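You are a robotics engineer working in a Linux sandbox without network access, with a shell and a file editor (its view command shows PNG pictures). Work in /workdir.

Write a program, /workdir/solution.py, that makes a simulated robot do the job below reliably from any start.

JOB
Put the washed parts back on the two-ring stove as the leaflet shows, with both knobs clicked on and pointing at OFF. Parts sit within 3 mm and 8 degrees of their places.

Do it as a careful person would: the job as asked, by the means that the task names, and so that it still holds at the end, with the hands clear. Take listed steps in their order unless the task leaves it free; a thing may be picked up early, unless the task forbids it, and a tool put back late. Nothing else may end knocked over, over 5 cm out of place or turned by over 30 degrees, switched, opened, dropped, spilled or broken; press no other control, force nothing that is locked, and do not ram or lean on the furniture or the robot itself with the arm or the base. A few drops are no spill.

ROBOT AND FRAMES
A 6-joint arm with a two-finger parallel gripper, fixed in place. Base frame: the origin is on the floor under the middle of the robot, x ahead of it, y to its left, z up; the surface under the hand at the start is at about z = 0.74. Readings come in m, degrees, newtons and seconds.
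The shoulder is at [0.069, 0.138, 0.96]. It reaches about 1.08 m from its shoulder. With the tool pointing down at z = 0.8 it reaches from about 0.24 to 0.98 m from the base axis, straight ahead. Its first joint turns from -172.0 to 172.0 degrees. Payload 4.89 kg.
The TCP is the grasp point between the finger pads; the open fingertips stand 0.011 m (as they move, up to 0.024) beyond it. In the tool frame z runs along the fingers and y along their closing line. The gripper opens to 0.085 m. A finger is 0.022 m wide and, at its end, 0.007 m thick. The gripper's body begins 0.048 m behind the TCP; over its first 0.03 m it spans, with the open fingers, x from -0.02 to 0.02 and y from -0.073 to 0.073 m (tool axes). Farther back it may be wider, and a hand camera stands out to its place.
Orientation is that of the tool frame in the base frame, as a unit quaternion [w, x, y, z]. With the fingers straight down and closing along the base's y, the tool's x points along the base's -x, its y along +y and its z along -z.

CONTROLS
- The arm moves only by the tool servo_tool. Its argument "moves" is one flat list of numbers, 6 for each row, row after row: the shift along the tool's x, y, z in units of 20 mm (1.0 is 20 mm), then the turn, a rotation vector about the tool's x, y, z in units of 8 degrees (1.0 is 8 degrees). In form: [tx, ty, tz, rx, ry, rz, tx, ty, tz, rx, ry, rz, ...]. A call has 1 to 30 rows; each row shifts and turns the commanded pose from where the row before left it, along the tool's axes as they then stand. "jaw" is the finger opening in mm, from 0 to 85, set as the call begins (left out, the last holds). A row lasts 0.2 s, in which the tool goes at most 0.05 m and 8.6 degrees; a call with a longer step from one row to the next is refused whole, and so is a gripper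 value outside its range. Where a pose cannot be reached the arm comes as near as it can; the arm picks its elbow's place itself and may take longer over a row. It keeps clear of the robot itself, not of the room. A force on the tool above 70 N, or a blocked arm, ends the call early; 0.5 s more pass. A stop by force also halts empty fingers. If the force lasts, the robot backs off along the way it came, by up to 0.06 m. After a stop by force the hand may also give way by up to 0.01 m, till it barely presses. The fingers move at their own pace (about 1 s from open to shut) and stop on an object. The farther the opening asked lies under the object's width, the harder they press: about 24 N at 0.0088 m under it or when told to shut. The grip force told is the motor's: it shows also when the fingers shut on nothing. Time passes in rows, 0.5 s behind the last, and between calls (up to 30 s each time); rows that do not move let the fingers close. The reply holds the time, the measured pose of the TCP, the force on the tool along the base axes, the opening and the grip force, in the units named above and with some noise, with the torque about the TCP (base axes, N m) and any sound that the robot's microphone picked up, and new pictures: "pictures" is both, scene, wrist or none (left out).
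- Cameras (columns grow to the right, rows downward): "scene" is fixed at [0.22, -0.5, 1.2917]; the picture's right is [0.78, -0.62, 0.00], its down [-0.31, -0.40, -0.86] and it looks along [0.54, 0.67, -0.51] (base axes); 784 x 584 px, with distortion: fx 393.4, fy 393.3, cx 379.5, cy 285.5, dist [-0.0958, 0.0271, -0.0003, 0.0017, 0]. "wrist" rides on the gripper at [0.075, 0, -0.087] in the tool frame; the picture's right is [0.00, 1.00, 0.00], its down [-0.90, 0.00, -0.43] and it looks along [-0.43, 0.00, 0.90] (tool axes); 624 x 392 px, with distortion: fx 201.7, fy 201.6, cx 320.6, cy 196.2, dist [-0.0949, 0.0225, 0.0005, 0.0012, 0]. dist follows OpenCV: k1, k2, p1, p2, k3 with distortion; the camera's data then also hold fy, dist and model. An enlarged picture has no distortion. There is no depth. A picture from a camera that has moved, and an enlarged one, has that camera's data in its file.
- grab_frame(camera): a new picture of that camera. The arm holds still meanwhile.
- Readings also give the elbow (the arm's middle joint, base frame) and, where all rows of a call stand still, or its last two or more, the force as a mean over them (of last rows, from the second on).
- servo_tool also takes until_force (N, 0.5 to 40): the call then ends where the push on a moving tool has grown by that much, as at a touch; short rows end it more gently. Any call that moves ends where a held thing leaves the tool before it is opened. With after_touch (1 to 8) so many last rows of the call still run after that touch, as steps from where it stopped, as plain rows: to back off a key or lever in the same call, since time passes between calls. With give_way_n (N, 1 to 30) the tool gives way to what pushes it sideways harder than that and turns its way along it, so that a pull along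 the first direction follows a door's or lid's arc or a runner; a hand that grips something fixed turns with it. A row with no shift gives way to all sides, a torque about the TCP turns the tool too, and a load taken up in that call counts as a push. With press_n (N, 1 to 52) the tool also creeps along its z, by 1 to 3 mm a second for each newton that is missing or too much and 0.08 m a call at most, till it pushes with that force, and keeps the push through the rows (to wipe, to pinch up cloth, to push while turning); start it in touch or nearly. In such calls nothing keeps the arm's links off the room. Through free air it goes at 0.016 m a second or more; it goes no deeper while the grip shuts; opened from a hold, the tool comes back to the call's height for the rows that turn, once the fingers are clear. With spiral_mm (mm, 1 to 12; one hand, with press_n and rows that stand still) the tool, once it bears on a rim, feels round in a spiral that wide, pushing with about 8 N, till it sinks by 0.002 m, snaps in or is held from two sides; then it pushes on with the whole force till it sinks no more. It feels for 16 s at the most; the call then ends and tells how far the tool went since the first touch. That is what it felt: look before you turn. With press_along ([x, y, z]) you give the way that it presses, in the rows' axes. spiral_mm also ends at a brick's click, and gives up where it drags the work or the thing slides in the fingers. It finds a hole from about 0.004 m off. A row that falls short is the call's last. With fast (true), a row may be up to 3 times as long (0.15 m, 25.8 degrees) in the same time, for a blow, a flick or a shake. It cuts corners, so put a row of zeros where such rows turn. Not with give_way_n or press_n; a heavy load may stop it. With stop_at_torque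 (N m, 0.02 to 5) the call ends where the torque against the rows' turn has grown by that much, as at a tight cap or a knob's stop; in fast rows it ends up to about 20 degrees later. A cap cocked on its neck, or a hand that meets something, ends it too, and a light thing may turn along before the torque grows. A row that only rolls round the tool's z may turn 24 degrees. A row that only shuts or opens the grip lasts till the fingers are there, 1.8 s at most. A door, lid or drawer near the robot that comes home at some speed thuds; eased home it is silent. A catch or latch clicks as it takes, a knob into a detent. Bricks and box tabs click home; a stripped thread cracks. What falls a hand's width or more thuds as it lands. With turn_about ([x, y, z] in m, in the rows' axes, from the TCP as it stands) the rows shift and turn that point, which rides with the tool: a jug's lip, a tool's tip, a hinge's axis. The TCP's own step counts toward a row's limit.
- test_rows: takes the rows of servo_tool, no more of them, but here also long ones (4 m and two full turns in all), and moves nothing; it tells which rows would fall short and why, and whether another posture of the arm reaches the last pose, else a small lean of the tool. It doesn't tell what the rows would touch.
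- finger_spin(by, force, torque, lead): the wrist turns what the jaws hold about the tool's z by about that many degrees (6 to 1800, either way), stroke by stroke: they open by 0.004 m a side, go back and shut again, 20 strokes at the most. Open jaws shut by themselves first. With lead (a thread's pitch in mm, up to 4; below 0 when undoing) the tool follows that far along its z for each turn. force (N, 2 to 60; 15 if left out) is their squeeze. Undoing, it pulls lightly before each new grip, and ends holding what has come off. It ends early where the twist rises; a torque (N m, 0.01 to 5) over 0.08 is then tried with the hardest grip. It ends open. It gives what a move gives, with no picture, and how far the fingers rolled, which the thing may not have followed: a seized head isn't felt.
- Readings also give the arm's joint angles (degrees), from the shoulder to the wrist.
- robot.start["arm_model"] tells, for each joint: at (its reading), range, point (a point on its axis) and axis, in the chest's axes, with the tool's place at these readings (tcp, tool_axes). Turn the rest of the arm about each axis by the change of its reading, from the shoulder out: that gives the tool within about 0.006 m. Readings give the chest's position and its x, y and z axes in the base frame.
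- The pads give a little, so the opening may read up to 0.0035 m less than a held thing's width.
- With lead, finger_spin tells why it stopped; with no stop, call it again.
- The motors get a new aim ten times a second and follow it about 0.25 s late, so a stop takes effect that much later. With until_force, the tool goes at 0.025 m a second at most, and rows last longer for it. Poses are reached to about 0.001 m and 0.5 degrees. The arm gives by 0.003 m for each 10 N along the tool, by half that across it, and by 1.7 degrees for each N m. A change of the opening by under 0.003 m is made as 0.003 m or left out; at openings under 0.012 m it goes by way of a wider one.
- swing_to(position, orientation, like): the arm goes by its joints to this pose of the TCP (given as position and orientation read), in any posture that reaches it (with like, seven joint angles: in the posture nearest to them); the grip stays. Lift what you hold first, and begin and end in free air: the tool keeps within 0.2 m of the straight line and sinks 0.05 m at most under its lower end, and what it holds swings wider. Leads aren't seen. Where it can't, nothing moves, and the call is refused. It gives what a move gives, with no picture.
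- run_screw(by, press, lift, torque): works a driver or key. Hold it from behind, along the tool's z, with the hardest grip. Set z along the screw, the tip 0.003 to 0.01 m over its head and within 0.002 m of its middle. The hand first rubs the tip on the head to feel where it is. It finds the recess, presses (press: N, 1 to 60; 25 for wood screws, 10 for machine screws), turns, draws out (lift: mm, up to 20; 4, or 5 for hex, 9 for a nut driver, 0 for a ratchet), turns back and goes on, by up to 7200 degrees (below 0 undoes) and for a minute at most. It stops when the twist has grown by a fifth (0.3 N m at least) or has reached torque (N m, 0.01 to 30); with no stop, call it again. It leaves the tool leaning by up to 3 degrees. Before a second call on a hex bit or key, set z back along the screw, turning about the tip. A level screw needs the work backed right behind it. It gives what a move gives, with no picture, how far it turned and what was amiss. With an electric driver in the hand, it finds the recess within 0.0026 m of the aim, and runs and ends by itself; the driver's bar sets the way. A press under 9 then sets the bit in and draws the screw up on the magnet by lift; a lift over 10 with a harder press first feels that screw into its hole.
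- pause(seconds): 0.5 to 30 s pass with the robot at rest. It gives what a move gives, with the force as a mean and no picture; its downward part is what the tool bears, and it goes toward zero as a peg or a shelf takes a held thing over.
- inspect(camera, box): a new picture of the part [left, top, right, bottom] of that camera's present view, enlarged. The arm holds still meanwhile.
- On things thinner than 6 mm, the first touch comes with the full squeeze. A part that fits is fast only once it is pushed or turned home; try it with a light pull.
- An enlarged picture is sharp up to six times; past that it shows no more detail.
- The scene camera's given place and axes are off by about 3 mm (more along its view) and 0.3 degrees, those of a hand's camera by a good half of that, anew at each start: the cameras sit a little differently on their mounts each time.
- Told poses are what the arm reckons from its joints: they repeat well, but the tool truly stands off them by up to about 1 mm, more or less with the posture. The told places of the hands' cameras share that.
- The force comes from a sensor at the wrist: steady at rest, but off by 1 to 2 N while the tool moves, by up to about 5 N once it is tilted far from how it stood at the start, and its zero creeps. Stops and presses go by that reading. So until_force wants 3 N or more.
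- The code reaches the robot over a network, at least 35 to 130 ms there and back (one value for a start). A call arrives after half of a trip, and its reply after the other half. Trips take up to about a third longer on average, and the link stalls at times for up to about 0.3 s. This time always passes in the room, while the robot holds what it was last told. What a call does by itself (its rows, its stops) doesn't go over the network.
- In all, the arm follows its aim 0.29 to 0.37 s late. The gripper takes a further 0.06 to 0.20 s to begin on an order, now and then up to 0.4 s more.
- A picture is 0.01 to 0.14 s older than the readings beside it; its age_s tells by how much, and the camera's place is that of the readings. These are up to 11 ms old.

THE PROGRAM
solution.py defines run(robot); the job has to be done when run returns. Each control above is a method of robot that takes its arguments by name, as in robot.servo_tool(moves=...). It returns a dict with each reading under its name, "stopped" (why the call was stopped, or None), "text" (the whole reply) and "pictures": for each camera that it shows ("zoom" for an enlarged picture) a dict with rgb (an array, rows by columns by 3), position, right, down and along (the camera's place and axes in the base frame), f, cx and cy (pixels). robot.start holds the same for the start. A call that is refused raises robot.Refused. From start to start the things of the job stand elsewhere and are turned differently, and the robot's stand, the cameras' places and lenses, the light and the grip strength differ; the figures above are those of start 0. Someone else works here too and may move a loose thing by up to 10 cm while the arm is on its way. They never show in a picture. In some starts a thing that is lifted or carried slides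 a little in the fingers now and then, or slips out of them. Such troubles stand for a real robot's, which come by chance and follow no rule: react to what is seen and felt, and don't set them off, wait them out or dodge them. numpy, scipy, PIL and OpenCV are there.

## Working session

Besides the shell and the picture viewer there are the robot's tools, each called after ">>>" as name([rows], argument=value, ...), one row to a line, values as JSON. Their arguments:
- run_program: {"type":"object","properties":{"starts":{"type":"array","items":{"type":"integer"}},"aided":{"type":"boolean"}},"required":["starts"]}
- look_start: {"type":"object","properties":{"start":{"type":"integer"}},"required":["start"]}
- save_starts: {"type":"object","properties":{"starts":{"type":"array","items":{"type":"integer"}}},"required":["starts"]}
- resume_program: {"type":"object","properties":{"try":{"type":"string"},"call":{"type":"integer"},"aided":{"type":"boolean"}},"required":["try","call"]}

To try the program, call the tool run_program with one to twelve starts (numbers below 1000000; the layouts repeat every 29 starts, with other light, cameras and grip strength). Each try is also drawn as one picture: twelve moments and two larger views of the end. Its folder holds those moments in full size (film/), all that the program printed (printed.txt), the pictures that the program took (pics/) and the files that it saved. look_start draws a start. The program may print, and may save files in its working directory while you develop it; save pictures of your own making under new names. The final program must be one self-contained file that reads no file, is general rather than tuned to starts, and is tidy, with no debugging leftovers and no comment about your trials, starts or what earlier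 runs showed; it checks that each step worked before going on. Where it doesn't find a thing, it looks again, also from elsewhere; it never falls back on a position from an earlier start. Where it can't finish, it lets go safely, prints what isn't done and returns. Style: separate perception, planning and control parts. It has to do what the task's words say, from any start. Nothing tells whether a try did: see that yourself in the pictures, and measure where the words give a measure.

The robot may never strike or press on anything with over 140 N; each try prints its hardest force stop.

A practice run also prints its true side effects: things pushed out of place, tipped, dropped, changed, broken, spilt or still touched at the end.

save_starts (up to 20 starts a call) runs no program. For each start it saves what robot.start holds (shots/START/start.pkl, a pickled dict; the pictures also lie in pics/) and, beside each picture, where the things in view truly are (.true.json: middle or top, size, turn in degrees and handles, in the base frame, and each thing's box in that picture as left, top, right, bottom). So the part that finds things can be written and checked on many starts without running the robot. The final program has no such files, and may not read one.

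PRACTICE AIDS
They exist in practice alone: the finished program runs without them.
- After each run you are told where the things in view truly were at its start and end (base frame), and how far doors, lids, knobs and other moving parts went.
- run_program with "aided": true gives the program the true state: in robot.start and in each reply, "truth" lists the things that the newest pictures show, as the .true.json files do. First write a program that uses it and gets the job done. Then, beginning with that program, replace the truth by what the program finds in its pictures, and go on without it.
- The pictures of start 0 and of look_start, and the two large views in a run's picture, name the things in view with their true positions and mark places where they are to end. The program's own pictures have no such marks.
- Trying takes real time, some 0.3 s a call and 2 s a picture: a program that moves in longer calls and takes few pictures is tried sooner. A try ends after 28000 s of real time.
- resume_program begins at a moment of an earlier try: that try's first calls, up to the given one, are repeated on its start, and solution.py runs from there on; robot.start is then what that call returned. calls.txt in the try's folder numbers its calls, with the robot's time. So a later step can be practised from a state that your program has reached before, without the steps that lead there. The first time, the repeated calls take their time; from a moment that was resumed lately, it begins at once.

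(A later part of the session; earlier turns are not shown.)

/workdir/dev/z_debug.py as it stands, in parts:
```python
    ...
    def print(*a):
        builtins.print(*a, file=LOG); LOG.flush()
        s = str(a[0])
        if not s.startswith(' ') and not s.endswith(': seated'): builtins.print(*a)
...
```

```bash
cd /workdir && cat dev/p3_scene.py
```

```text
class Relief:
    """The height of everything known, on a grid of 1 mm in the stove's frame."""
    LOW, HIGH = np.array([-0.45, -0.75]), np.array([0.5, 0.75])

    def __init__(self, frame, floor):
        self.frame, self.floor = frame, floor
        self.heights = np.full(np.round((self.HIGH - self.LOW) / MM).astype(int), floor, np.float32)

    def _cells(self, points):
        cells = np.round((self.frame.local(points)[..., :2] - self.LOW) / MM).astype(int)
        return tuple(np.moveaxis(np.clip(cells, 0, np.array(self.heights.shape) - 1), -1, 0))

    def _with_heights(self, heights):
        relief = copy.copy(self)
        relief.heights = heights
        return relief

    def with_things(self, things):
        marks = np.full_like(self.heights, self.floor)
        for shape, pose in things:
            points = pose.apply(shape.skin)
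            np.maximum.at(marks, self._cells(points), points[:, 2])
        marks = cv2.morphologyEx(marks, cv2.MORPH_CLOSE, np.ones((5, 5), np.uint8))
        return self._with_heights(np.maximum(self.heights, marks))

    def with_wall(self, xs, ys, top):
        heights = self.heights.copy()
        low, high = np.round((np.column_stack([xs, ys]) - self.LOW) / MM).astype(int).clip(0)
        heights[low[0]:high[0], low[1]:high[1]] = top
        return self._with_heights(heights)

    def grown(self, margin):
        """The relief with everything wider by this many mm."""
        brush = cv2.getStructuringElement(cv2.MORPH_ELLIPSE, (2 * margin + 1, 2 * margin + 1))
        return self._with_heights(cv2.dilate(self.heights, brush))

    def shrunk(self):
        """The relief with everything 2 mm narrower, so that a snug fit doesn't count as resting on the rim."""
        return self._with_heights(cv2.erode(self.heights, np.ones((5, 5), np.uint8)))

    def under(self, points):
        return self.heights[self._cells(points)]

    def is_level_under(self, shape, pose):
        return np.ptp(self.grown(3).under(pose.apply(shape.skin))) < MM

    def clearance(self, points):
        """How far these points can sink before one of them touches."""
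        return float((points[:, 2] - self.under(points)).min())


@dataclass(eq=False)
class Part:
    kind: Kind
    pose: Pose
    views: list                 # the latest pictures that show it in this pose
    seat: Seat = None
    doubtful: bool = False

    @property
    def thing(self):
        return self.kind.shape, self.pose

    @property
    def middle(self):
        return self.pose.apply(self.kind.shape.middle)

    @property
    def top(self):
        return self.pose.apply(self.kind.shape.skin)[:, 2].max()

    def would_topple(self, ground):
        """Whether it is a flat part that leans steeply with nothing to lean on."""
        return self.kind.shape.flat and 12 < abs(self.pose.tilt - 90) < 50 and ground.is_level_under(*self.thing)

    def crowds(self, other):
        """Whether the two would take up the same room. A small part can lie in or under a wide one."""
        radii = self.kind.shape.radius, other.kind.shape.radius
        room = 0.7 * sum(radii) if max(radii) < 0.05 or min(radii) > 0.05 else 0.012
        return np.linalg.norm(self.middle - other.middle) < room


# The shares of a part's edges and of its finish that pictures have to confirm.
CLEAR, FAIR, FAINT = (0.6, 0.5), (0.48, 0.4), (0.35, 0.0)


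class Evidence:
    """How well some views bear out that a part of a kind lies in a pose."""

    def __init__(self, kind, pose, views):
        seen = [SeenEdges(kind.shape, pose, view) for view in views]
        self.found = np.mean([edges.found() for edges in seen])
        self.expected = np.mean([edges.expected() for edges in seen])
        self.finish = np.mean([finish_share(kind, pose, view) for view in views])
        self.share = self.found / max(self.expected, 0.03)
        self.merit = (self.found - 0.6 * (self.expected - self.found)) * (0.2 + 0.8 * self.finish)

    def reaches(self, level):
        return self.share > level[0] and self.finish >= level[1]


def finish_share(kind, pose, view):
    """The share of the part's outline in the picture that has the colour of its finish. Glare hides any colour."""
    skin = pose.apply(kind.shape.skin)
    pixels = np.round(view.project(skin[view.shows(skin)])).astype(int)
    if len(pixels) < 20:
        return 0.0
    (left, top), (right, bottom) = pixels.min(axis=0), pixels.max(axis=0) + 1
    mask = np.zeros((bottom - top + 40, right - left + 40), np.uint8)
    mask[pixels[:, 1] - top + 20, pixels[:, 0] - left + 20] = 1
    gap = 2 * min(int(2.2 * MM / view.pixel_size(pose.p)), 12) + 3
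    mask = cv2.erode(cv2.dilate(mask, np.ones((gap, gap), np.uint8)), np.ones((gap + 2, gap + 2), np.uint8))
    colours = view.rgb[top:bottom, left:right][mask[20:-20, 20:-20] > 0].astype(float)
    if len(colours) < 20:
        return 0.0
    red, green, blue = colours.T
    bright = colours.max(axis=1)
    grey = np.ptp(colours, axis=1) < 0.25 * bright + 10
    yellow = (red - blue > np.interp(bright, (150, 240), (0.4, 0.08)) * red) & (red > 0.9 * green)
    fits = {"brass": yellow, "steel": grey, "mirror": np.maximum(grey, 0.5 * (pose.tilt > 20)),
            "black": (grey & (bright < 175)) | (bright < 75)}
    return float(np.maximum(fits[kind.finish], 0.6 * (bright > 210)).mean())


def likelier_twin(kind, pose, views):
    """Of a pose and the one with the same outline, a knob turned round or a lid turned over, the one that shows."""
    def stripe(view, pose):
        lines = [pose.apply(np.array([(x, y, 23) for x in range(6, 14)]) * MM) for y in (0, -3.3, 3.3)]
        middle, left, right = (np.sqrt(view.sample(view.rgb, line).mean(axis=1) + 10) for line in lines)
        return np.mean((middle - np.maximum(left, right)).clip(0) * view.shows(lines[0]))

    if kind is KNOB:
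        twin = pose @ at(0, 0, 0, 180)
        return twin if sum(stripe(view, twin) - stripe(view, pose) for view in views) > 0.5 else pose
    twin = pose @ Pose(rot_x(180), UP * (kind.grips[0].low + kind.grips[0].high) * MM)
    if kind.spigot:
        twin = align(kind.shape, twin, views, (1.0, 0.6), leeway(0.7, 1.0))
        return twin if Evidence(kind, twin, views).merit > Evidence(kind, pose, views).merit + 0.01 else pose
    return twin if kind in (LARGE_RING, SMALL_RING) and pose.tilt > 90 else pose


def fit_part(kind, pose, views):
    """Aligns a part that lies about here. One view says little about height, so that is held."""
    height = 1.0 if len(views) == 1 else 5.0
    pose = align(kind.shape, pose, views, (2.5, 1.5, 1.0, 0.6), leeway((8, 8, height), (6, 6, 15)))
    return likelier_twin(kind, pose, views)


def refit(part, view):
    """The part's pose after a new view, and the views that show it so; None if it isn't there."""
    kind, views = part.kind, [view] + part.views[:2]
    alone = fit_part(kind, part.pose, [view])
    evidence = Evidence(kind, alone, [view])
    plain = evidence.reaches(FAIR)
    trials = [(part.pose, 0.85 if part.doubtful or len(views) < 3 else 0.65), (alone, 0.85)]
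    for guess, need in trials if plain else trials[:not part.doubtful]:
        joint = fit_part(kind, guess, views)
        share = Evidence(kind, joint, [view]).share
        if share > max(need * evidence.share, FAINT[0]) and Evidence(kind, joint, views).reaches(FAIR):
            return joint, views
    return (alone, [view]) if plain else None


def fit_resting(kind, pose, views, ground):
    """Aligns a part once more, resting on the ground. It lies level if it nearly does, or is flat and not propped."""
    shape, middle = kind.shape, pose.apply(kind.shape.middle)

    def settled(pose, tilt, tolerances):
        skin, height = pose.apply(shape.skin), 3.0
        gap = min(ground.clearance(skin), ground.shrunk().clearance(skin), key=abs)
        if abs(gap) < 8 * MM:
            sight = middle - views[0].camera.p
            pose, height = pose.shifted(-gap * sight / sight[2]), 0.15
        return align(shape, pose, views, tolerances, leeway((3, 3, height), (tilt, tilt, 10)))

    R = rot_between(pose.axis, UP if pose.tilt < 90 else -UP) @ pose.R
    level = Pose(R, middle - R @ shape.middle)
    if pose.turn_to(level) < 5 and shape.radius * np.radians(pose.turn_to(level)) < 3 * MM:
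        return settled(level, 0.05, (1.0, 0.6))
    pose = settled(pose, 6.0, (1.0, 0.6))
    if shape.flat and angle_between(pose.axis, level.axis) < 40 and ground.is_level_under(shape, pose):
        level = settled(level, 0.05, (2.5, 1.5, 1.0, 0.6))
        if Evidence(kind, level, views).share > 0.65 * Evidence(kind, pose, views).share:
            return level
    return pose


def fit_held(kind, held, tool, view):
    """The part's pose in the tool frame, or None. It may have slid or pivoted since it lay at `held`."""
    def trial(guess, tolerances, shift, turn):
        pose = align(kind.shape, guess, [view], tolerances, leeway(shift, turn, tool.R))
        return pose, Evidence(kind, pose, [view])

    expected = tool @ held
    pose, evidence = trial(expected, (1.2, 0.7, 0.4), (1.0, 0.6, 0.3), (0.7, 0.7, 0.7))
    stayed = evidence.reaches(FAINT) and np.less(misfit(kind, pose, expected), (1.6, 3)).all()
    best, bar = (pose, 1.2 * evidence.merit) if stayed else (None, 0.0)
    moves = [(0, sag, pivot) for sag in range(0, 13, 3) for pivot in range(-16, 17, 8)]
    for aside, sag, pivot in moves + [(aside, 0, 0) for aside in range(-15, 16, 3) if aside]:
        guess = (tool @ Pose(rot_y(pivot), np.array([aside * MM, 0, 0])) @ held).raised(-sag * MM)
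        pose, evidence = trial(guess, (1.5, 1.0, 0.6), (1.0, 0.6, 1.5), (1.0, 2.0, 1.0))
        merit = evidence.merit * (1 - abs(pivot) / 160 - 0.04 * (aside != 0))
        if merit > bar and evidence.share > FAIR[0]:
            best, bar = pose, merit
    return best and tool.inverse() @ likelier_twin(kind, best, [view])


def misfit(kind, pose, target):
    """How far a part is from a target pose: (mm, degrees)."""
    off = target.inverse() @ pose
    turn = abs(wrap(heading(off.R[:, 0]), kind.period)) if kind.period else 0.0
    return np.linalg.norm(off.apply(kind.shape.middle) - kind.shape.middle) / MM, max(off.tilt, turn)


@functools.lru_cache(maxsize=None)
def attitudes(kind, thorough):
    """Rotations in which to look for a part, so close together that its rim moves by under 1 cm between them."""
    step = np.degrees(9 * MM / kind.shape.radius)
    tilts = kind.usual_tilts
    if thorough:
        most = {SUPPORT: 36, PAN: 60}.get(kind, 180)
        tilts = [*np.arange(0, most, step), 180]
    spins = np.linspace(0, kind.period, int(kind.period / step) + 1, endpoint=False)
    grid = [rot_z(azimuth) @ rot_y(tilt) @ rot_z(spin - azimuth) for tilt in tilts for spin in spins for azimuth in
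            np.linspace(0, 360, int(360 * np.sin(np.radians(tilt)) / step) + 1, endpoint=False)]
    return grid + [rot_z(azimuth) @ rot_y(tilt) @ rot_z(spin)
                   for tilt, spin in kind.fallen if thorough for azimuth in range(0, 360, 12)]


class Finder:
    """Tries parts in many attitudes at the round places of one view."""
    BINS = 8

    def __init__(self, view, ground):
        self.view, self.ground = view, ground
        self.pixel = view.pixel_size(view.on_level(view.size / 2, ground.floor + 0.02)[0])
        w, c, s = np.moveaxis(view.edges, -1, 0)
        width = max(1.3 * MM / self.pixel, 1.0)
        layers = []
        for doubled in np.arange(self.BINS) * 2 * np.pi / self.BINS:
            layer = w * (np.maximum(c * np.cos(doubled) + s * np.sin(doubled), 0) / (w + 1e-6)) ** 4
            layers.append(np.minimum(cv2.GaussianBlur(layer, (0, 0), width) * width * 3, 1))
        self.layers = np.array(layers)

    def resting(self, shape, R, pixel):
        """The pose in which the shape rests on the ground with its middle at this pixel."""
        skin, z = (shape.skin[::7] - shape.middle) @ R.T, self.ground.floor + 0.09
        for _ in range(2):
            middle = self.view.on_level(pixel, z)[0]
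            z -= self.ground.clearance(skin + middle)
        return Pose(R, self.view.on_level(pixel, z)[0] - R @ shape.middle)

    def best_shift(self, shape, R, pixel):
        """How well the shape fits in this attitude near the pixel, and at which pixel best."""
        pose = self.resting(shape, R, pixel)
        index = np.arange(0, len(shape.points), 3)
        index = index[~shape.hides(shape.points[index], pose.local(self.view.camera.p))]
        uv, normal, _, _ = self.view.across(pose.apply(shape.points[index]), shape.tangents[index] @ R.T)
        bins = np.round(np.arctan2(normal[:, 1], normal[:, 0]) / np.pi * self.BINS).astype(int) % self.BINS
        steps = np.arange(-7, 8) * max(1.5 * MM, shape.radius / 25) / self.pixel
        u, v = (np.clip(np.round(uv[:, i, None] + steps).astype(int), 0, self.view.size[i] - 1) for i in (0, 1))
        support = self.layers[bins[:, None, None], v[:, None, :], u[:, :, None]]
        scores = np.tensordot(shape.lengths[index], support - 0.3, 1)
        i, j = np.unravel_index(scores.argmax(), scores.shape)
        return scores[i, j], pixel + [steps[i], steps[j]]

    def guesses(self, place, kind, thorough):
        """The likeliest poses for a part of this kind at a round place."""
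        pixel = self.view.project(place)
        tried = [(*self.best_shift(kind.shape, R, pixel), R) for R in attitudes(kind, thorough)]
        best = sorted(tried, key=lambda trial: -trial[0])[:6 if thorough else 3]
        if not any(trial is tried[0] for trial in best):
            best.append(tried[0])
        return [self.resting(kind.shape, R, pixel) for score, pixel, R in best if score > 0]


class Scene:
    """What is known of the stove, its board and the parts."""

    def __init__(self, stove):
        self.stove, self.board, self.parts = stove, stove @ BOARD_UNDER_STOVE, []
        self.last_seen, self.suspects = {}, {}
        self.bare = Relief(stove, self.board.p[2] - BOARD_THICKNESS).with_things([(BOARD, self.board)])
        self.fixed = self.bare.with_things([(STOVE, stove)])

    def move_stove(self, stove):
        for part in self.seated():
            part.pose = stove @ self.stove.inverse() @ part.pose
        self.stove, self.fixed = stove, self.bare.with_things([(STOVE, stove)])

    def seated(self):
        return [part for part in self.parts if part.seat]

    def built(self):
        """The stove with the parts that sit on it, as one shape."""
        return Assembly([(STOVE, at(0, 0, 0))] + [(part.kind.shape, self.stove.inverse() @ part.pose)
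                                                  for part in self.seated()])

    def over(self, seat):
        """The seated parts over a seat, the uppermost first."""
        return sorted((part for part in self.seated() if seat.bears(part.seat)), key=lambda part: -SEATS.index(part.seat))

    def loose(self, kind=None):
        return [part for part in self.parts if not part.seat and kind in (None, part.kind)]

    def on_table(self, point):
        return PART_SPAN[0] < self.stove.local(point)[0] < PART_SPAN[1]

    def on_stove(self, point):
        return self.fixed.under(point) > self.stove.p[2] - 0.01

    def strays(self):
        return [part for part in self.loose() if self.on_stove(part.middle)]

    def filled(self, seat):
        return any(part.seat is seat for part in self.parts)

    def missing(self):
        return [kind for kind in KINDS if sum(part.kind is kind for part in self.parts) < kind.count]

    def forget(self, part):
        self.parts.remove(part)
        self.last_seen[part.kind] = part.middle

    def without(self, parts):
        scene = copy.copy(self)
        scene.parts = [part for part in self.parts if part not in parts]
        return scene

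    def relief(self):
        return self.fixed.with_things(part.thing for part in self.parts)

    def among_others(self, view, part=None):
        return view.behind([(STOVE, self.stove)] + [other.thing for other in self.parts if other is not part])

    def stove_in(self, view):
        """The stove's pose as this view has it, which takes out the arm's small errors; None if it isn't there."""
        built = self.built()
        pose = align(built, self.stove, [view], (2, 1.2, 0.7, 0.5), leeway(0.7, (0.02, 0.02, 0.1)))
        seen = SeenEdges(built, pose, view)
        there = seen.found() > 0.4 * max(seen.lengths.sum(), 0.1) and np.linalg.norm(pose.p - self.stove.p) < 3 * MM
        return pose if there else None

    def seen_on_seat(self, seat, expected, view):
        """(the part, its misfit) where the view shows a part of the seat's kind about where expected, else None."""
        stove = self.stove_in(view.behind([(seat.kind.shape, expected)])) or self.stove
        target, sight = stove @ self.stove.inverse() @ expected, self.among_others(view)
        pose = align(seat.kind.shape, target, [sight], (2.5, 1.5, 1.0, 0.6), leeway((3, 3, 0.4), (2, 2, 6)))
        pose = likelier_twin(seat.kind, pose, [sight])
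        off = misfit(seat.kind, pose, target)
        if not Evidence(seat.kind, pose, [sight]).reaches((FAINT[0], FAIR[1]) if off[0] < 2 else FAIR):
            return None
        return Part(seat.kind, pose, [sight]), off

    def review(self, view):
        """Refits the loose parts that the view shows well, and forgets those that are no longer there."""
        for part in self.loose():
            sight = self.among_others(view, part)
            if sight.coverage(*part.thing) < 0.7:
                continue
            refitted = refit(part, sight)
            if refitted:
                pose, part.views = refitted
                part.pose = fit_resting(part.kind, pose, part.views, self.without([part]).relief())
                part.doubtful = False
            else:
                self.forget(part)

    def discover(self, views, thorough=False):
        """Adds the missing parts that these views show clearly, and notes suspects for those that they hint at."""
        known = [(STOVE, self.stove), (BOARD, self.board)] + [part.thing for part in self.parts]
        sights = [self.among_others(view).unexplained(known) for view in views]
        ground, missing = self.relief(), self.missing()
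        guesses = [(seat.kind, self.stove @ seat.pose) for seat in SEATS if thorough and seat.kind in missing]
        finders = [Finder(sight, ground) for sight in sights]
        for wide in (False, True):
            kinds = [kind for kind in missing if (kind is SUPPORT) == wide]
            for place, finder in self._round_places(views, finders, wide, thorough) if kinds else ():
                guesses += [(kind, pose) for kind in kinds for pose in finder.guesses(place, kind, thorough)]
        candidates = filter(None, (self._weigh(kind, pose, sights) for kind, pose in guesses))
        claimed, suspects = self.loose(), collections.defaultdict(list)
        for _, evidence, part in sorted(candidates, key=lambda candidate: -candidate[0]):
            if evidence.reaches(FAIR) and part.kind in self.missing() and not any(map(part.crowds, claimed)) \
                    and self.on_table(part.middle) and not part.would_topple(ground):
                claimed.append(part)
                if evidence.reaches(CLEAR):
                    part.pose = fit_resting(part.kind, part.pose, part.views, ground)
                    self.parts.append(part)
                elif len(suspects[part.kind]) < 2:
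                    suspects[part.kind].append(replace(part, doubtful=True))
        self.suspects.update(suspects)

    def _round_places(self, views, finders, wide, on_stove_too):
        """Each round place once, with the finder of the view that has it nearest its middle."""
        size = ((66, 69, 72, 75), 5, 3) if wide else (range(12, 32, 2), 3, 12)
        places = []
        for view, finder in zip(views, finders):
            found = list(filter(self.on_table, round_places(finder.view, self.bare.floor + 0.02, *size)))
            if on_stove_too:
                found += filter(self.on_stove, round_places(view, self.stove.p[2] + 0.035, *size))
            places += [(np.abs(view.project(place) / view.size - 0.5).max(), place, finder) for place in found]
        kept = []
        for _, place, finder in sorted(places, key=lambda entry: entry[0]):
            if all(np.linalg.norm(place - other) > 0.012 for other, _ in kept):
                kept.append((place, finder))
        return kept

    @staticmethod
    def _weigh(kind, pose, views):
        """(rank, evidence, part) for a guess. A tilted ring can look like a level one; the level one is likelier."""
        shares = [view.coverage(kind.shape, pose) for view in views]
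        if max(shares) < 0.5:
            return None
        views = [view for view, share in zip(views, shares) if share >= min(0.9, max(shares))]
        pose = fit_part(kind, pose, views)
        evidence = Evidence(kind, pose, views)
        return evidence.merit * (1.1 if pose.tilt < 6 else 1.0), evidence, Part(kind, pose, views)
```

```bash
cd /workdir && cat dev/p4_kin.py dev/p5_plan.py dev/p6_arm.py
```

```text
HOUSING = np.vstack([circle(58 * np.sin(a), -58 * np.cos(a), count=int(22 * np.sin(a)) + 1)[0]
                     for a in np.radians([0, 20, 40, 65, 90])])


class Kinematics:
    """The arm's joints, in the elbow-up posture that it starts in."""

    def __init__(self, start):
        model = start["arm_model"]
        chest = Pose(np.array(start["chest axes"], float).T, np.array(start["chest position"], float))
        used = [0, 1, 3, 4, 5, 6]
        points = chest.apply(np.array(model["point"])[used])
        side = chest.R @ np.array(model["axis"][1])
        along_tool = chest.R @ np.array(model["axis"][6])
        flat = points - np.outer((points - points[0]) @ side, side)
        self.base = points[0]
        self.upper = np.linalg.norm(flat[2] - flat[1])
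        self.fore = np.linalg.norm(flat[3] - flat[2])
        self.offset = (points[4] - points[0]) @ side
        self.link = abs((points[5] - points[4]) @ (chest.R @ np.array(model["axis"][5])))
        self.hand = (chest.apply(model["tcp"]) - points[4]) @ along_tool
        self.roll_limit = min(abs(a) for a in model["range"][6])

    def solve(self, pose):
        """(base turn, stretch, elevation, wrist pitch, wrist swing, roll) for a tool pose."""
        z = pose.axis
        wrist = pose.p - self.hand * z - self.base
        turn = np.arctan2(wrist[1], wrist[0]) - np.arcsin(min(1.0, self.offset / np.hypot(*wrist[:2])))
        out = np.array([np.cos(turn), np.sin(turn), 0.0])
        side = np.cross(UP, out)
        link = unit(np.cross(z, side))
        end = wrist - self.link * link
        reach, height = end @ out, end[2]
        roll = np.arctan2(np.cross(-link, pose.R[:, 0]) @ z, -link @ pose.R[:, 0])
        return np.array([turn, np.hypot(reach, height), np.arctan2(height, reach),
                         np.arctan2(link[2], link @ out), np.arcsin(np.clip(z @ side, -1, 1)), roll])

    def pose(self, state):
        """The inverse of solve."""
        turn, stretch, elevation, pitch, swing, roll = state
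        R = rot([0, 0, turn]) @ rot([0, -pitch, 0])
        arm = np.array([stretch * np.cos(elevation), self.offset, stretch * np.sin(elevation)])
        wrist = self.base + rot([0, 0, turn]) @ arm + self.link * R[:, 0]
        R = R @ rot([swing, 0, 0]) @ TOOL_DOWN @ rot([0, 0, roll])
        return Pose(R, wrist + self.hand * R[:, 2])

    def spare(self, pose):
        """How much reach is left at this pose, in m; negative where the arm can't or shouldn't go."""
        state = self.solve(pose)
        stretch, (pitch, swing, roll) = state[1], np.degrees(state[3:])
        if abs(roll) > self.roll_limit - 6 or abs(swing) > 68 or not -60 < pitch < 92 or stretch < 0.22:
            return -1.0
        return self.upper + self.fore - 0.004 - stretch

    def within_reach(self, pose):
        """The pose, drawn in towards the robot as far as need be."""
        inward = unit((self.base - pose.p) * [1, 1, 0])
        for _ in range(3):
            pose = pose.shifted(inward * max(0.0, self.solve(pose)[1] - self.upper - self.fore + 0.004))
        return pose

    def bulk(self, pose):
        """Points on the undersides of the wrist's housings and of the forearm."""
        turn, stretch, elevation, pitch, _, _ = self.solve(pose)
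        R = rot([0, 0, turn])
        bend = np.arccos(np.clip((self.upper ** 2 + stretch ** 2 - self.fore ** 2) / (2 * self.upper * stretch), -1, 1))
        elbow = self.base + self.upper * R @ [np.cos(elevation + bend), 0, np.sin(elevation + bend)]
        end = self.base + stretch * R @ [np.cos(elevation), 0, np.sin(elevation)]
        wrist = pose.p - self.hand * pose.axis
        centres = np.vstack([np.linspace(wrist, end + self.offset * R[:, 1], 3), [end + self.offset / 2 * R[:, 1]],
                             np.linspace(end, elbow, 7)[:5]])
        return (centres[:, None] + HOUSING).reshape(-1, 3)

    def path(self, start, goal):
        """A function of 0..1 that leads from one pose to another within the joints' limits."""
        a, b = self.solve(start), self.solve(goal)

        def between(t):
            pose = self.pose(a + (b - a) * t)
            pose.p[2] = start.p[2] + (goal.p[2] - start.p[2]) * t
            return self.within_reach(pose)
        return between



def straight(start, goal):
    turn = rotation_vector(start.R.T @ goal.R)
    return lambda t: Pose(start.R @ rot(turn * t), start.p + (goal.p - start.p) * t)


@functools.lru_cache(maxsize=None)
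def hand_points(opening):
    """The hand's skin in the tool frame: the fingers, and the rest."""
    skin = fingers_shape(opening).skin
    return skin[skin[:, 2] > -20 * MM], np.vstack([skin[skin[:, 2] <= -20 * MM][::3], HAND_BODY.skin])


@dataclass(frozen=True)
class Hold:
    """One way to have a part between the pads."""
    grip: Grip
    spin: float                 # of the closing line, about the part's axis
    lean: float                 # of the tool, about the closing line
    depth: float                # how far the fingertips reach past the middle of the grip, in mm
    aside: float                # how far the middle of the grip is from that of the pads, in mm
    gap: int                    # between each open finger and the part, in mm

    @property
    def opening(self):
        return self.grip.width + 2 * self.gap

    def tool(self):
        """The tool's pose in the part's frame."""
        R = rot_y(self.lean) @ TOOL_DOWN
        contact = np.array([self.grip.off_centre, 0, (self.grip.low + self.grip.high) / 2])
        tcp = contact - R @ [self.aside, 0, finger_reach(self.grip.width) - self.depth]
        return at(0, 0, 0, self.spin) @ Pose(R, tcp * MM)

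    @property
    def touch(self):
        """How long the line is along which each pad touches the part, in mm."""
        along = np.linspace(-0.5, 0.5, 21) * (self.grip.high - self.grip.low)
        sin, cos = np.sin(np.radians(self.lean)), np.cos(np.radians(self.lean))
        on_pad = (np.abs(self.aside + along * sin) < 10) & (-along * cos < self.depth)
        return on_pad.mean() * (self.grip.high - self.grip.low)

    def fouls(self, shape):
        """Whether the hand would meet the part anywhere but at the grip."""
        x, y, z = self.tool.local(shape.skin).T / MM
        x, y, tip = np.abs(x), np.abs(y), finger_reach(self.grip.width)
        pads = (y < self.opening / 2 + 10) & (z < tip + 1.9)
        knuckles = (y < self.opening / 2 + 17) & (z < tip - 4)
        return bool((((x < 13) & (y > self.grip.width / 2 + 0.7) & (pads | knuckles)) | ((x < 24) & (z < -25))).any())


@functools.lru_cache(maxsize=None)
def holds_of(kind):
    """(cost, hold) for all sound holds of a kind, with the closing line along the part's y."""
    holds = []
    for rank, grip in enumerate(kind.grips):
        half = (grip.high - grip.low) / 2
        for lean, depth, aside, gap in itertools.product(range(-175, 181, 5), np.arange(half + 5, -1, -1.0),
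                                                         (0, 4, -4, 7, -7), (9, 5)):
            hold = Hold(grip, 0, lean, depth, aside, gap)
            if hold.touch >= 4.4 and not hold.fouls(kind.shape):
                shallow = 0.25 * (half + 5 - depth) + 1.5 * max(0.0, 4 - depth)
                holds.append((30 * rank + shallow + (abs(lean) / 12) ** 2 + aside ** 2 / 6 + 4 * (gap < 9), hold))
    return holds


@dataclass
class Pick:
    hold: Hold
    tool: Pose

    def approach(self, share=1.0):
        """A pose on the hand's way in, which leads as nearly straight down as the part allows."""
        if self.hold.grip.roofed:
            return self.tool.shifted(-share * 0.048 * self.tool.axis)
        return self.tool.shifted(share * 0.035 * unit(UP - self.tool.R[:, 1] * self.tool.R[2, 1]))


class Room:
    """Tells where the hand fits, with a wide and a narrow margin to all but the given parts."""
    MARGINS = {9: 5, 5: 2}

    def __init__(self, scene, kinematics, without=()):
        self.kinematics = kinematics
        relief = scene.without(without).relief()
        for xs, ys, height in (LEAFLET_ZONE, COUNTER_ZONE):
            relief = relief.with_wall(xs, ys, scene.stove.p[2] + height)
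        self.reliefs = {gap: relief.grown(margin) for gap, margin in self.MARGINS.items()}
        self.relief = self.reliefs[max(self.MARGINS)]

    def headroom(self, tool, opening, gap=9):
        """How far the hand could sink from this pose, less its margins."""
        fingers, body = hand_points(opening)
        room = self.reliefs[gap].clearance(tool.apply(fingers)) - 1.9 * MM
        if room < 0:
            return room
        return min(room, self.relief.clearance(np.vstack([tool.apply(body), self.kinematics.bulk(tool)])) - 6 * MM)

    def admits(self, tool, hold):
        """Whether the hand can come down to this pose, and open and shut there."""
        return (self.kinematics.spare(tool) >= 0 and self.kinematics.spare(tool.raised(0.03)) >= 0
                and self.headroom(tool, hold.opening, hold.gap) >= 0 and self.headroom(tool, hold.grip.width, 5) >= 0)


class Planner:
    """Chooses holds and ways that the arm can reach without touching anything."""
    STEEPEST_PICK, STEEPEST_SEATING, STEEPEST_REST = 56, 50, 88     # the tool's lean from straight down
    REST_TILTS = (*range(0, 81, 10), 180, 160, 140)                 # a part that can't be righted at once is first moved clear

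    def __init__(self, scene, kinematics):
        self.scene, self.kinematics = scene, kinematics

    def route(self, start, goal, opening, load=None):
        """Paths that lead up, across and down. The load is a shape and its pose in the hand."""
        if np.linalg.norm((goal.p - start.p)[:2]) < 0.01 and start.turn_to(goal) < 6:
            return [straight(start, goal)]
        relief = Room(self.scene, self.kinematics).relief
        points = np.vstack(hand_points(opening) + ((load[1].apply(load[0].skin),) if load else ()))
        level = -np.inf
        for tool in map(self.kinematics.path(start, goal), np.linspace(0, 1, 40)):
            swept = tool.apply(points)
            over_loose_parts = swept[:, 2].min() - self.scene.board.p[2] - 0.045
            room = min(relief.clearance(swept), relief.clearance(self.kinematics.bulk(tool)), over_loose_parts)
            level = max(level, tool.p[2] - room + 0.02)
        first, last = (self.kinematics.within_reach(pose.raised(max(0.0, level - pose.p[2]))) for pose in (start, goal))
        return [straight(start, first), self.kinematics.path(first, last), straight(last, goal)]

    def lifted_clear(self, tool, opening):
        """The pose, raised till the hand is well clear of everything."""
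        room = Room(self.scene, self.kinematics)
        while room.headroom(tool, opening) < 0.01:
            tool = tool.raised(0.005)
        return self.kinematics.within_reach(tool)

    def pick(self, part, seat, tool_now):
        """A way to take the part: for its seat if that can be, else for putting it down more handily."""
        return (seat and self.pick_for_seat(part, seat, tool_now)) or self.pick_for_turning(part, tool_now)

    def hindrance(self, part, seat, tool_now):
        """The part that keeps the hand from this one and can itself be taken away, or None."""
        others = [other for other in self.scene.parts if other is not part and not (
            other.seat and (other.kind is KNOB or self.scene.over(other.seat)))]
        others.sort(key=lambda other: np.linalg.norm(other.middle - part.middle) - other.kind.shape.radius)
        for count, other in enumerate(others[:3], 1):
            if Planner(self.scene.without(others[:count]), self.kinematics).pick(part, seat, tool_now):
                return other
        return None

    def pick_for_seat(self, part, seat, tool_now):
        """The best way to take a part so that it can go straight on its seat, or None."""
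        seatings, known = self._seatings(seat), {}
        there = self._room_for(part.kind, seatings[0], [part])

        def can_seat(hold):
            key = hold if part.kind.period else replace(hold, spin=0)
            if key not in known:
                known[key] = any(there.admits(pose @ hold.tool, hold) for pose in seatings)
            return known[key]
        return next(self._picks(part, tool_now, self.STEEPEST_SEATING, can_seat), None)

    def pick_for_turning(self, part, tool_now):
        """The way to take a part in which it can be put down most upright on a free spot, or None."""
        room = Room(self.scene, self.kinematics, [part])
        spots = self._free_spots(part.kind, room)
        for tilt, picks in zip(self.REST_TILTS, itertools.tee(self._picks(part, tool_now), len(self.REST_TILTS))):
            for pick in picks:
                if abs(abs(pick.hold.lean) - tilt) <= self.STEEPEST_REST and \
                        self._rest(part.kind, pick.hold, pick.hold.tool.inverse(), [tilt], spots, room):
                    return pick
        return None

    def placing(self, hold, held, seat, tool_now):
        """(the part's pose on the seat, the hold with the gap to let go by) as the part lies in the hand, or None."""
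        room = self._room_for(seat.kind, self.scene.stove @ seat.pose, [])
        roll_now = self.kinematics.solve(tool_now)[5]

        def effort(pose):
            roll = self.kinematics.solve(pose @ held.inverse())[5]
            return abs(roll - roll_now) + 0.3 * abs(roll)

        for gap, leniency in ((9, 0.0), (5, 0.0), (9, 1.5 * MM), (5, 1.5 * MM)):
            for pose in sorted(self._seatings(seat), key=effort):
                if room.admits((pose @ held.inverse()).raised(leniency), replace(hold, gap=gap)):
                    return pose, replace(hold, gap=gap)
        return None

    def setting_down(self, kind, hold, held):
        """The most upright pose in which the part in the hand can be put on a free spot, or None."""
        room = Room(self.scene, self.kinematics)
        return self._rest(kind, hold, held, self.REST_TILTS, self._free_spots(kind, room), room)

    def _picks(self, part, tool_now, most_lean=180, suits=lambda hold: True):
        """Picks whose hold suits, the best first, and one at most for each attitude of the tool."""
        room, roll_now = self._room_for(part.kind, part.pose, [part]), self.kinematics.solve(tool_now)[5]
        downhill, options = heading(part.pose.R.T @ UP), []
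        holds = [(cost, hold) for cost, hold in holds_of(part.kind) if abs(hold.lean) <= most_lean]
        for (grip, _), group in itertools.groupby(holds, lambda entry: (entry[1].grip, entry[1].lean)):
            group = list(group)
            spins = downhill + np.arange(0, 360, 10) if grip.round else np.arange(0, 360, min(part.kind.period, 180))
            for spin in spins:
                hold = replace(group[-1][1], spin=spin, aside=0)
                tool = part.pose @ hold.tool
                steep, slope = 180 - tool.tilt, abs(90 - angle_between(tool.R[:, 1], UP))
                if steep <= self.STEEPEST_PICK and slope <= 30 and self.kinematics.spare(tool) > -0.01 and \
                        room.headroom(tool.raised(0.008), hold.opening, hold.gap) >= 0:
                    roll = self.kinematics.solve(tool)[5]
                    cost = (steep / 16) ** 2 + (slope / 6) ** 2 + 0.4 * abs(roll - roll_now) + 0.2 * abs(roll)
                    options += [(cost + own, spin, hold) for own, hold in group]
        served = set()
        for _, spin, hold in sorted(options, key=lambda option: option[0]):
            if (hold.grip, hold.lean, spin) not in served:
                hold = replace(hold, spin=spin)
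                pick = Pick(hold, part.pose @ hold.tool)
                if room.admits(pick.tool, hold) and room.admits(pick.approach(0.6), hold) and suits(hold):
                    served.add((hold.grip, hold.lean, spin))
                    yield pick

    def _seatings(self, seat):
        """The poses that all count as this seat."""
        return [self.scene.stove @ seat.pose @ at(0, 0, 0, yaw) for yaw in np.arange(0, 360, seat.kind.period or 15)]

    def _room_for(self, kind, pose, without):
        """The room around a part in this pose. Narrower parts of the stack right under it can't meet the pads."""
        inside = [part for part in self.scene.seated() if np.linalg.norm((part.pose.p - pose.p)[:2]) < 2.5 * MM
                  and 2 * part.kind.shape.radius / MM < kind.grips[0].width - 1.5]
        return Room(self.scene, self.kinematics, without + inside)

    def _free_spots(self, kind, room):
        """Places on the board that are easy to reach and have the most bare wood around them."""
        level, cell = self.scene.board.p[2], 5 * MM
        around = ndimage.distance_transform_edt(np.abs(room.relief.heights[::5, ::5] - level) < MM) * cell
        spots = []
        for i in np.argwhere((around == ndimage.maximum_filter(around, 9)) & (around > 0.85 * kind.shape.bound)):
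            spot = np.r_[room.relief.frame.apply([*(Relief.LOW + i * cell), 0])[:2], level]
            spots.append((min(around[tuple(i)], 0.075) - 0.3 * max(0.0, np.linalg.norm(spot[:2]) - 0.8), spot))
        return [spot for _, spot in sorted(spots, key=lambda entry: -entry[0])[:4]]

    def _perches(self, kind, room):
        """The free burner holders. From there the hand can reach under a disc that lies upside down."""
        tops = sorted(self.scene.board.apply(HOLDER_TOPS * MM), key=np.linalg.norm)
        return [top for top in tops if kind.spigot and room.relief.clearance(top + 1.3 * kind.shape.skin) > -MM]

    def _rest(self, kind, hold, held, tilts, spots, room):
        """A pose on one of the spots for the part in the hand, tilted about the closing line as little as can be."""
        level = rot_z(90 - heading(held.R[1]))
        places = [(tilt, spot) for tilt in tilts for spot in (self._perches(kind, room) if tilt == 180 else []) + spots]
        for tilt, spot in places:
            turns = [rot_z(yaw) @ rot_y(side * tilt) @ level for yaw in range(0, 360, 30) for side in (1, -1)]
            turns = [R for R in turns if (R @ held.R[2])[2] < -np.cos(np.radians(self.STEEPEST_REST))]
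            if kind is KNOB:
                turns.sort(key=lambda R: -R[:, 0] @ self.scene.stove.R[:, 0])
            for R in turns:
                lowest = ((kind.shape.skin - kind.shape.middle) @ R[2]).min()
                pose = Pose(R, spot - UP * lowest - R @ kind.shape.middle)
                if room.admits(pose @ held.inverse(), hold):
                    return pose
        return None


def backed_off(tool):
    """The pose from which the camera sees what lies between the fingers at the given one."""
    return tool.shifted(-0.07 * tool.axis)


def lookout(kinematics, mount, target, distance, yaw=0.0, slant=20.0):
    """A tool pose whose camera sees the target from this distance, clear of the fingers."""
    bearing = heading(target - kinematics.base)
    for outward in range(0, 60, 5):
        sight = rot_z(bearing) @ rot_y(-outward) @ rot_z(yaw - bearing) @ rot_y(-slant)
        R = sight @ rot_y(14) @ TOOL_DOWN
        pose = Pose(R, target + distance * sight[:, 2] - R @ mount.p)
        if kinematics.spare(pose) > 0.02:
            break
    return pose


class Setback(Exception):
    """A step didn't work; the job goes on after a fresh look."""


class Arm:
    """Moves the tool and the fingers, and reads what they feel."""
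    STILL = [0.0] * 6

    def __init__(self, robot):
        self.robot, self.reading = robot, robot.start
        self.aim, self.clicked = self.pose, False

    @property
    def pose(self):
        w, x, y, z = self.reading["orientation"]
        return Pose(Rotation.from_quat([x, y, z, w]).as_matrix(), np.array(self.reading["position"], float))

    @property
    def opening(self):
        return int(np.clip(round(self.reading["width"] / MM), 0, 85))

    @property
    def upward_force(self):
        return self.reading["force"][2]

    def holds(self, grip):
        return -3.7 < self.reading["width"] / MM - grip.width < 2.5

    def follow(self, paths):
        """Goes along free paths, one after the other."""
        for path in paths:
            goal = path(1.0)
            if np.linalg.norm(goal.p - self.aim.p) > 0.2 * MM or self.aim.turn_to(goal) > 0.1:
                if not self._run(self._rows(path, 0.045, eased=True), goal):
                    raise Setback(f"a move was stopped ({self.reading['stopped']})")
                if np.linalg.norm(self.pose.p - goal.p) > 0.015:
                    self.rest()
                    raise Setback("the arm fell short of its aim")

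    def feel_towards(self, goal, force, step):
        """Goes straight to the goal or till it meets this force; tells whether it got there."""
        return self._run(self._rows(straight(self.aim, goal), step, eased=False), goal, until_force=force)

    def press_down(self, force, spiral=None):
        """Pushes straight down, feeling round for the hole if asked to, and then takes the load off again."""
        unloaded = self.upward_force
        options = {"spiral_mm": spiral} if spiral else {}
        self._run([self.STILL] * 8, None, press_n=force, press_along=list(map(float, -self.pose.R[2])), **options)
        lowest = self.pose
        for _ in range(4):
            load = self.upward_force - unloaded
            if load < 2.5:
                break
            self.aim = self.pose
            self._run(self._rows(straight(self.aim, self.aim.raised(0.38 * MM * load)), 0.004, eased=False), None)
        return lowest

    def set_opening(self, opening):
        self._run([self.STILL], self.aim, jaw=float(min(opening, 85)))

    def rest(self):
        """Lets the arm come to a stand, and takes its pose as the point to go on from."""
        self._run([self.STILL], None)

    def _rows(self, path, step, eased):
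        """Rows for servo_tool that follow a path from the present aim."""
        ts = np.linspace(0, 1, 21)
        poses = [path(t) for t in ts]
        effort = np.cumsum([0] + [max(np.linalg.norm(b.p - a.p) / step, a.turn_to(b) / 7.5, 1e-9)
                                  for a, b in zip(poses, poses[1:])])
        count = int(np.ceil(effort[-1])) + (2 if eased and effort[-1] > 0.2 else 0)
        pace = np.minimum(np.minimum(np.arange(1, count + 1), np.arange(count, 0, -1)), 3 if eased else 1)
        poses = [self.aim] + [path(t) for t in np.interp(np.cumsum(pace) / pace.sum() * effort[-1], effort, ts)]
        return [[*a.local(b.p) / 0.02, *np.degrees(rotation_vector(a.R.T @ b.R)) / 8] for a, b in zip(poses, poses[1:])]

    def _run(self, rows, goal, **options):
        for first in range(0, len(rows), 30):
            moves = [float(value) for row in rows[first:first + 30] for value in row]
            self.reading = self.robot.servo_tool(moves=moves, **options)
            self.clicked |= any(line.startswith("heard") and ("snap" in line or "click" in line)
                                for line in self.reading["text"].splitlines())
            if self.reading["stopped"]:
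                self.aim = self.pose
                return False
        self.aim = goal or self.pose
        return True


class Eye:
    """The wrist camera."""

    def __init__(self, robot, arm):
        self.robot, self.arm = robot, arm
        self.lens = View(robot.start["pictures"]["wrist"])
        self.mount = arm.pose.inverse() @ self.lens.told
        self.correction = at(0, 0, 0)

    def whole_view(self):
        self.arm.rest()
        return self._view(self.robot.grab_frame(camera="wrist")["pictures"]["wrist"])

    def view_of(self, point, field):
        """An enlarged view that is `field` metres high at the point."""
        self.arm.rest()
        self.lens.camera = self.arm.pose @ self.mount
        height = np.clip(field / self.lens.pixel_size(point), 68, self.lens.size[1])
        half = self.lens.size / self.lens.size[1] * height / 2
        middle = np.clip(self.lens.project(point), half, self.lens.size - half)
        box = [int(round(edge)) for edge in (*(middle - half), *(middle + half))]
        return self._view(self.robot.inspect(camera="wrist", box=box)["pictures"]["zoom"])

    def _view(self, picture):
        view = View(picture, self.correction)
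        view.in_the_way = [(fingers_shape(self.arm.opening), self.arm.pose)]
        return view
```

```bash
cd /workdir && ./build.sh && awk 'length>120{print FILENAME": "FNR": "length}' dev/p[0-9]_*.py; python3 -m pyflakes solution.py 2>&1 | head; python3 - <<'E'
import ast,re,collections
src=open('solution.py').read()
t=ast.parse(src)
names=set()
for n in ast.walk(t):
    if isinstance(n,(ast.FunctionDef,ast.ClassDef)): names.add(n.name)
    if isinstance(n,ast.Assign):
        for tg in n.targets:
            for m in ast.walk(tg):
                if isinstance(m,ast.Name) and m.id.isupper(): names.add(m.id)
                if isinstance(m,ast.Attribute): names.add(m.attr)
    if isinstance(n,ast.AnnAssign): names.add(n.target.id)
for nm in sorted(names):
    c=len(re.findall(r'\b'+re.escape(nm)+r'\b',src))
    if c<2: print('unused',nm)
E
cat build.sh; cat dev/z_debug.py; head -c 1500 solution.py
```

```text
1960 solution.py
dev/p1_shapes.py: 129: 123
dev/p3_scene.py: 303: 122
dev/p5_plan.py: 110: 127
python3.13: No module named pyflakes
unused __matmul__
#!/bin/bash
cd /workdir
cat dev/p[0-9]_*.py > solution.py
[ "$1" = dbg ] && cat dev/z_debug.py >> solution.py
python3 -c "import ast;ast.parse(open('solution.py').read())" && wc -l solution.py


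def _debug():
    import time, builtins
    LOG = open('log.txt', 'w')
    def print(*a):
        builtins.print(*a, file=LOG); LOG.flush()
        s = str(a[0])
        if not s.startswith(' ') and not s.endswith(': seated'): builtins.print(*a)
    globals()['print'] = print
    def f(p): return np.round(p.p * 1000, 1).tolist(), np.round(np.degrees(rotation_vector(p.R)), 1).tolist()
    def wrap_(owner, name, after):
        orig = getattr(owner, name) if owner else globals()[name]
        def new(*a, **k):
            t = time.process_time(); r = orig(*a, **k); after(r, time.process_time() - t, *a, **k); return r
        setattr(owner, name, new) if owner else globals().__setitem__(name, new)
    G = {}
    def ev(e): return f"s{e.share:.2f} f{e.finish:.2f} m{e.merit*1000:.0f}"
    def desc(p): return f"{p.kind.name} {np.round(p.middle*1000,1).tolist()} t{p.pose.tilt:.0f} n{len(p.views)} " + (ev(Evidence(p.kind, p.pose, p.views[:1])) if p.views else "") + truth_of(p.kind, p.middle)
    def run_(r, dt, s, rows, goal, **k):
        G['t'] = s.reading['time']
        x = [l for l in s.reading['text'].splitlines() if l.startswith('heard')]
        if s.reading['stopped'] or x or 'press_n' in k or 'jaw' in k:
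            print(f"    . {G['t']:.0f}s", {a: b for a, b in k.items() if a != 'press_along'}, (s.reading['stopped'] or '')[:150].replace('the force on the tool changed by as much as was asked; the commanded pose now lies on the row\'s line, as far along as the tool got', 'touch'), x, np.round(s.pose.p*1000,1).tolist(), s.reading['force'], 'w', s.reading['width'])
    wrap_(Arm, '_run', run_)
    def view_(r, dt, s, pic):
        G['n'] = G.get('n', 0) + 1
    wrap_(Eye, '_view', view_)
    wrap_(None, 'align_with_camera', lambda r, dt, *a: print('  cal', f(r[0]), f(r[1])))
    def disc(r, dt, s, views, thorough=False):
        new = [p for p in s.parts if id(p) not in G.setdefault('known', {}) and not p.seat]
        G['known'].update({id(p): p for p in new})
        print(f"  discover pic{G['n']} th={thorough} {dt:.1f}s missing", [k.name for k in s.missing()], 'suspects', [desc(p) for k, ps in s.suspects.items() if k in s.missing() for p in ps], *['\n      + ' + desc(p) for p in new])
    wrap_(Scene, 'discover', disc)
    orig_review = Scene.review
    def review(s, view):
        old = {p: p.pose for p in s.parts}
        orig_review(s, view)
        for p, pose in old.items():
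            if p not in s.parts: print(f"  review pic{G['n']} LOST", p.kind.name, ev(Evidence(p.kind, fit_part(p.kind, pose, [s.among_others(view)]), [s.among_others(view)])))
            elif p.pose is not pose: print(f"  review pic{G['n']}", desc(p), 'moved %.1f/%.1f' % misfit(p.kind, p.pose, pose))
    Scene.review = review
    wrap_(Planner, 'pick', lambda r, dt, s, part, seat, now: print('  pick', part.kind.name, r and f"l{r.hold.lean} d{r.hold.depth} a{r.hold.aside} g{r.hold.gap} w{r.hold.grip.width} st{180-r.tool.tilt:.0f} yaw{heading(-r.tool.R[:,0]):.0f}", f"{dt:.1f}s"))
    def held_(r, dt, kind, held, tool, view):
        if r is None: return print(f"  held pic{G['n']} NONE", truth_of(kind, (tool @ held).apply(kind.shape.middle)))
        print(f"  held pic{G['n']}", ev(Evidence(kind, tool @ r, [view])), 'd', np.round((r.apply(kind.shape.middle) - held.apply(kind.shape.middle)) * 1000, 1).tolist(), np.round(np.degrees(rotation_vector(r.R @ held.R.T)), 1).tolist(), f"t{(tool @ r).tilt:.0f}", truth_of(kind, (tool @ r).apply(kind.shape.middle)))
    wrap_(None, 'fit_held', held_)
    def sin(r, dt, s, v):
        e = SeenEdges(s.built(), r or s.stove, v)
        print('  stove_in', r and np.round((r.p - s.stove.p) * 1000, 1).tolist(), f"s{e.found()/max(e.lengths.sum(),1e-3):.2f} L{e.lengths.sum():.2f}")
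    wrap_(Scene, 'stove_in', sin)
    TN = {'large cover': 'large burner cover', 'small cover': 'small burner cover', 'trivet': 'coffee pot trivet', 'knob': 'gas knob'}
    def truth_of(kind, p):
        T = [t for t in G.get('truth') or [] if t.get('name') == TN.get(kind.name, kind.name) and 'centre' in t]
        if not T: return ''
        t = min(T, key=lambda t: np.linalg.norm(np.array(t['centre']) - p))
        return f" TRUE-EST {np.round((np.array(t['centre']) - p) * 1000, 1).tolist()} t{t.get('tilt')} y{t.get('yaw')}"
    class Spy:
        def __init__(s, robot): s._r = robot
        def __getattr__(s, n):
            a = getattr(s._r, n)
            if n not in ('inspect', 'grab_frame'): return a
            def call(**k):
                r = a(**k); t = r.get('truth'); G['truth'] = t.get('things') if isinstance(t, dict) else t; return r
            return call
    orig_run = run
    globals()['run'] = lambda robot: orig_run(Spy(robot))
    wrap_(Scene, 'seen_on_seat', lambda r, dt, s, seat, e, v: print(f"  seen pic{G['n']}", seat.name, r and (desc(r[0]), np.round(r[1], 1).tolist())))
    orig_lower = Job.lower_into
    def lower(s, goal, seat):
        print('  lower goal', np.round(goal.p * 1000, 1).tolist()); return orig_lower(s, goal, seat)
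    Job.lower_into = lower


_debug()
import collections
import copy
import functools
import itertools
from dataclasses import dataclass, replace

import cv2
import numpy as np
from scipy import ndimage
from scipy.spatial.transform import Rotation

MM = 0.001
UP = np.array([0.0, 0.0, 1.0])
TOOL_DOWN = np.diag([-1.0, 1.0, -1.0])


def unit(v):
    v = np.asarray(v, float)
    return v / np.maximum(np.linalg.norm(v, axis=-1, keepdims=True), 1e-12)


def rot(vector):
    """Rotation matrix of a rotation vector in radians."""
    return cv2.Rodrigues(np.asarray(vector, float).reshape(3))[0]


def rot_x(degrees):
    return rot([np.radians(degrees), 0, 0])


def rot_y(degrees):
    return rot([0, np.radians(degrees), 0])


def rot_z(degrees):
    return rot([0, 0, np.radians(degrees)])


def rotation_vector(R):
    return Rotation.from_matrix(R).as_rotvec()


def rot_between(a, b):
    """The smallest rotation that takes direction a to direction b."""
    axis = np.cross(a, b)
    return rot(unit(axis) * np.arctan2(np.linalg.norm(axis), np.dot(a, b)))


def angle_between(a, b):
    return float(np.degrees(np.arccos(np.clip(np.dot(unit(a), unit(b)), -1, 1))))


def heading(v):
    return float(np.degrees(np.arctan2(v[1], v[0])))


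def wrap(degrees, period=360.0):
    return (degrees + period / 2) % period - period / 2


@dataclass
class Pose:
    """A frame: its axes (columns of R) and its origin p."""
    R: np.ndarray
    p: np.ndarray

    def __matmul__(self, other):
        return Pose(self.R @ other.R, self.R @ o
```

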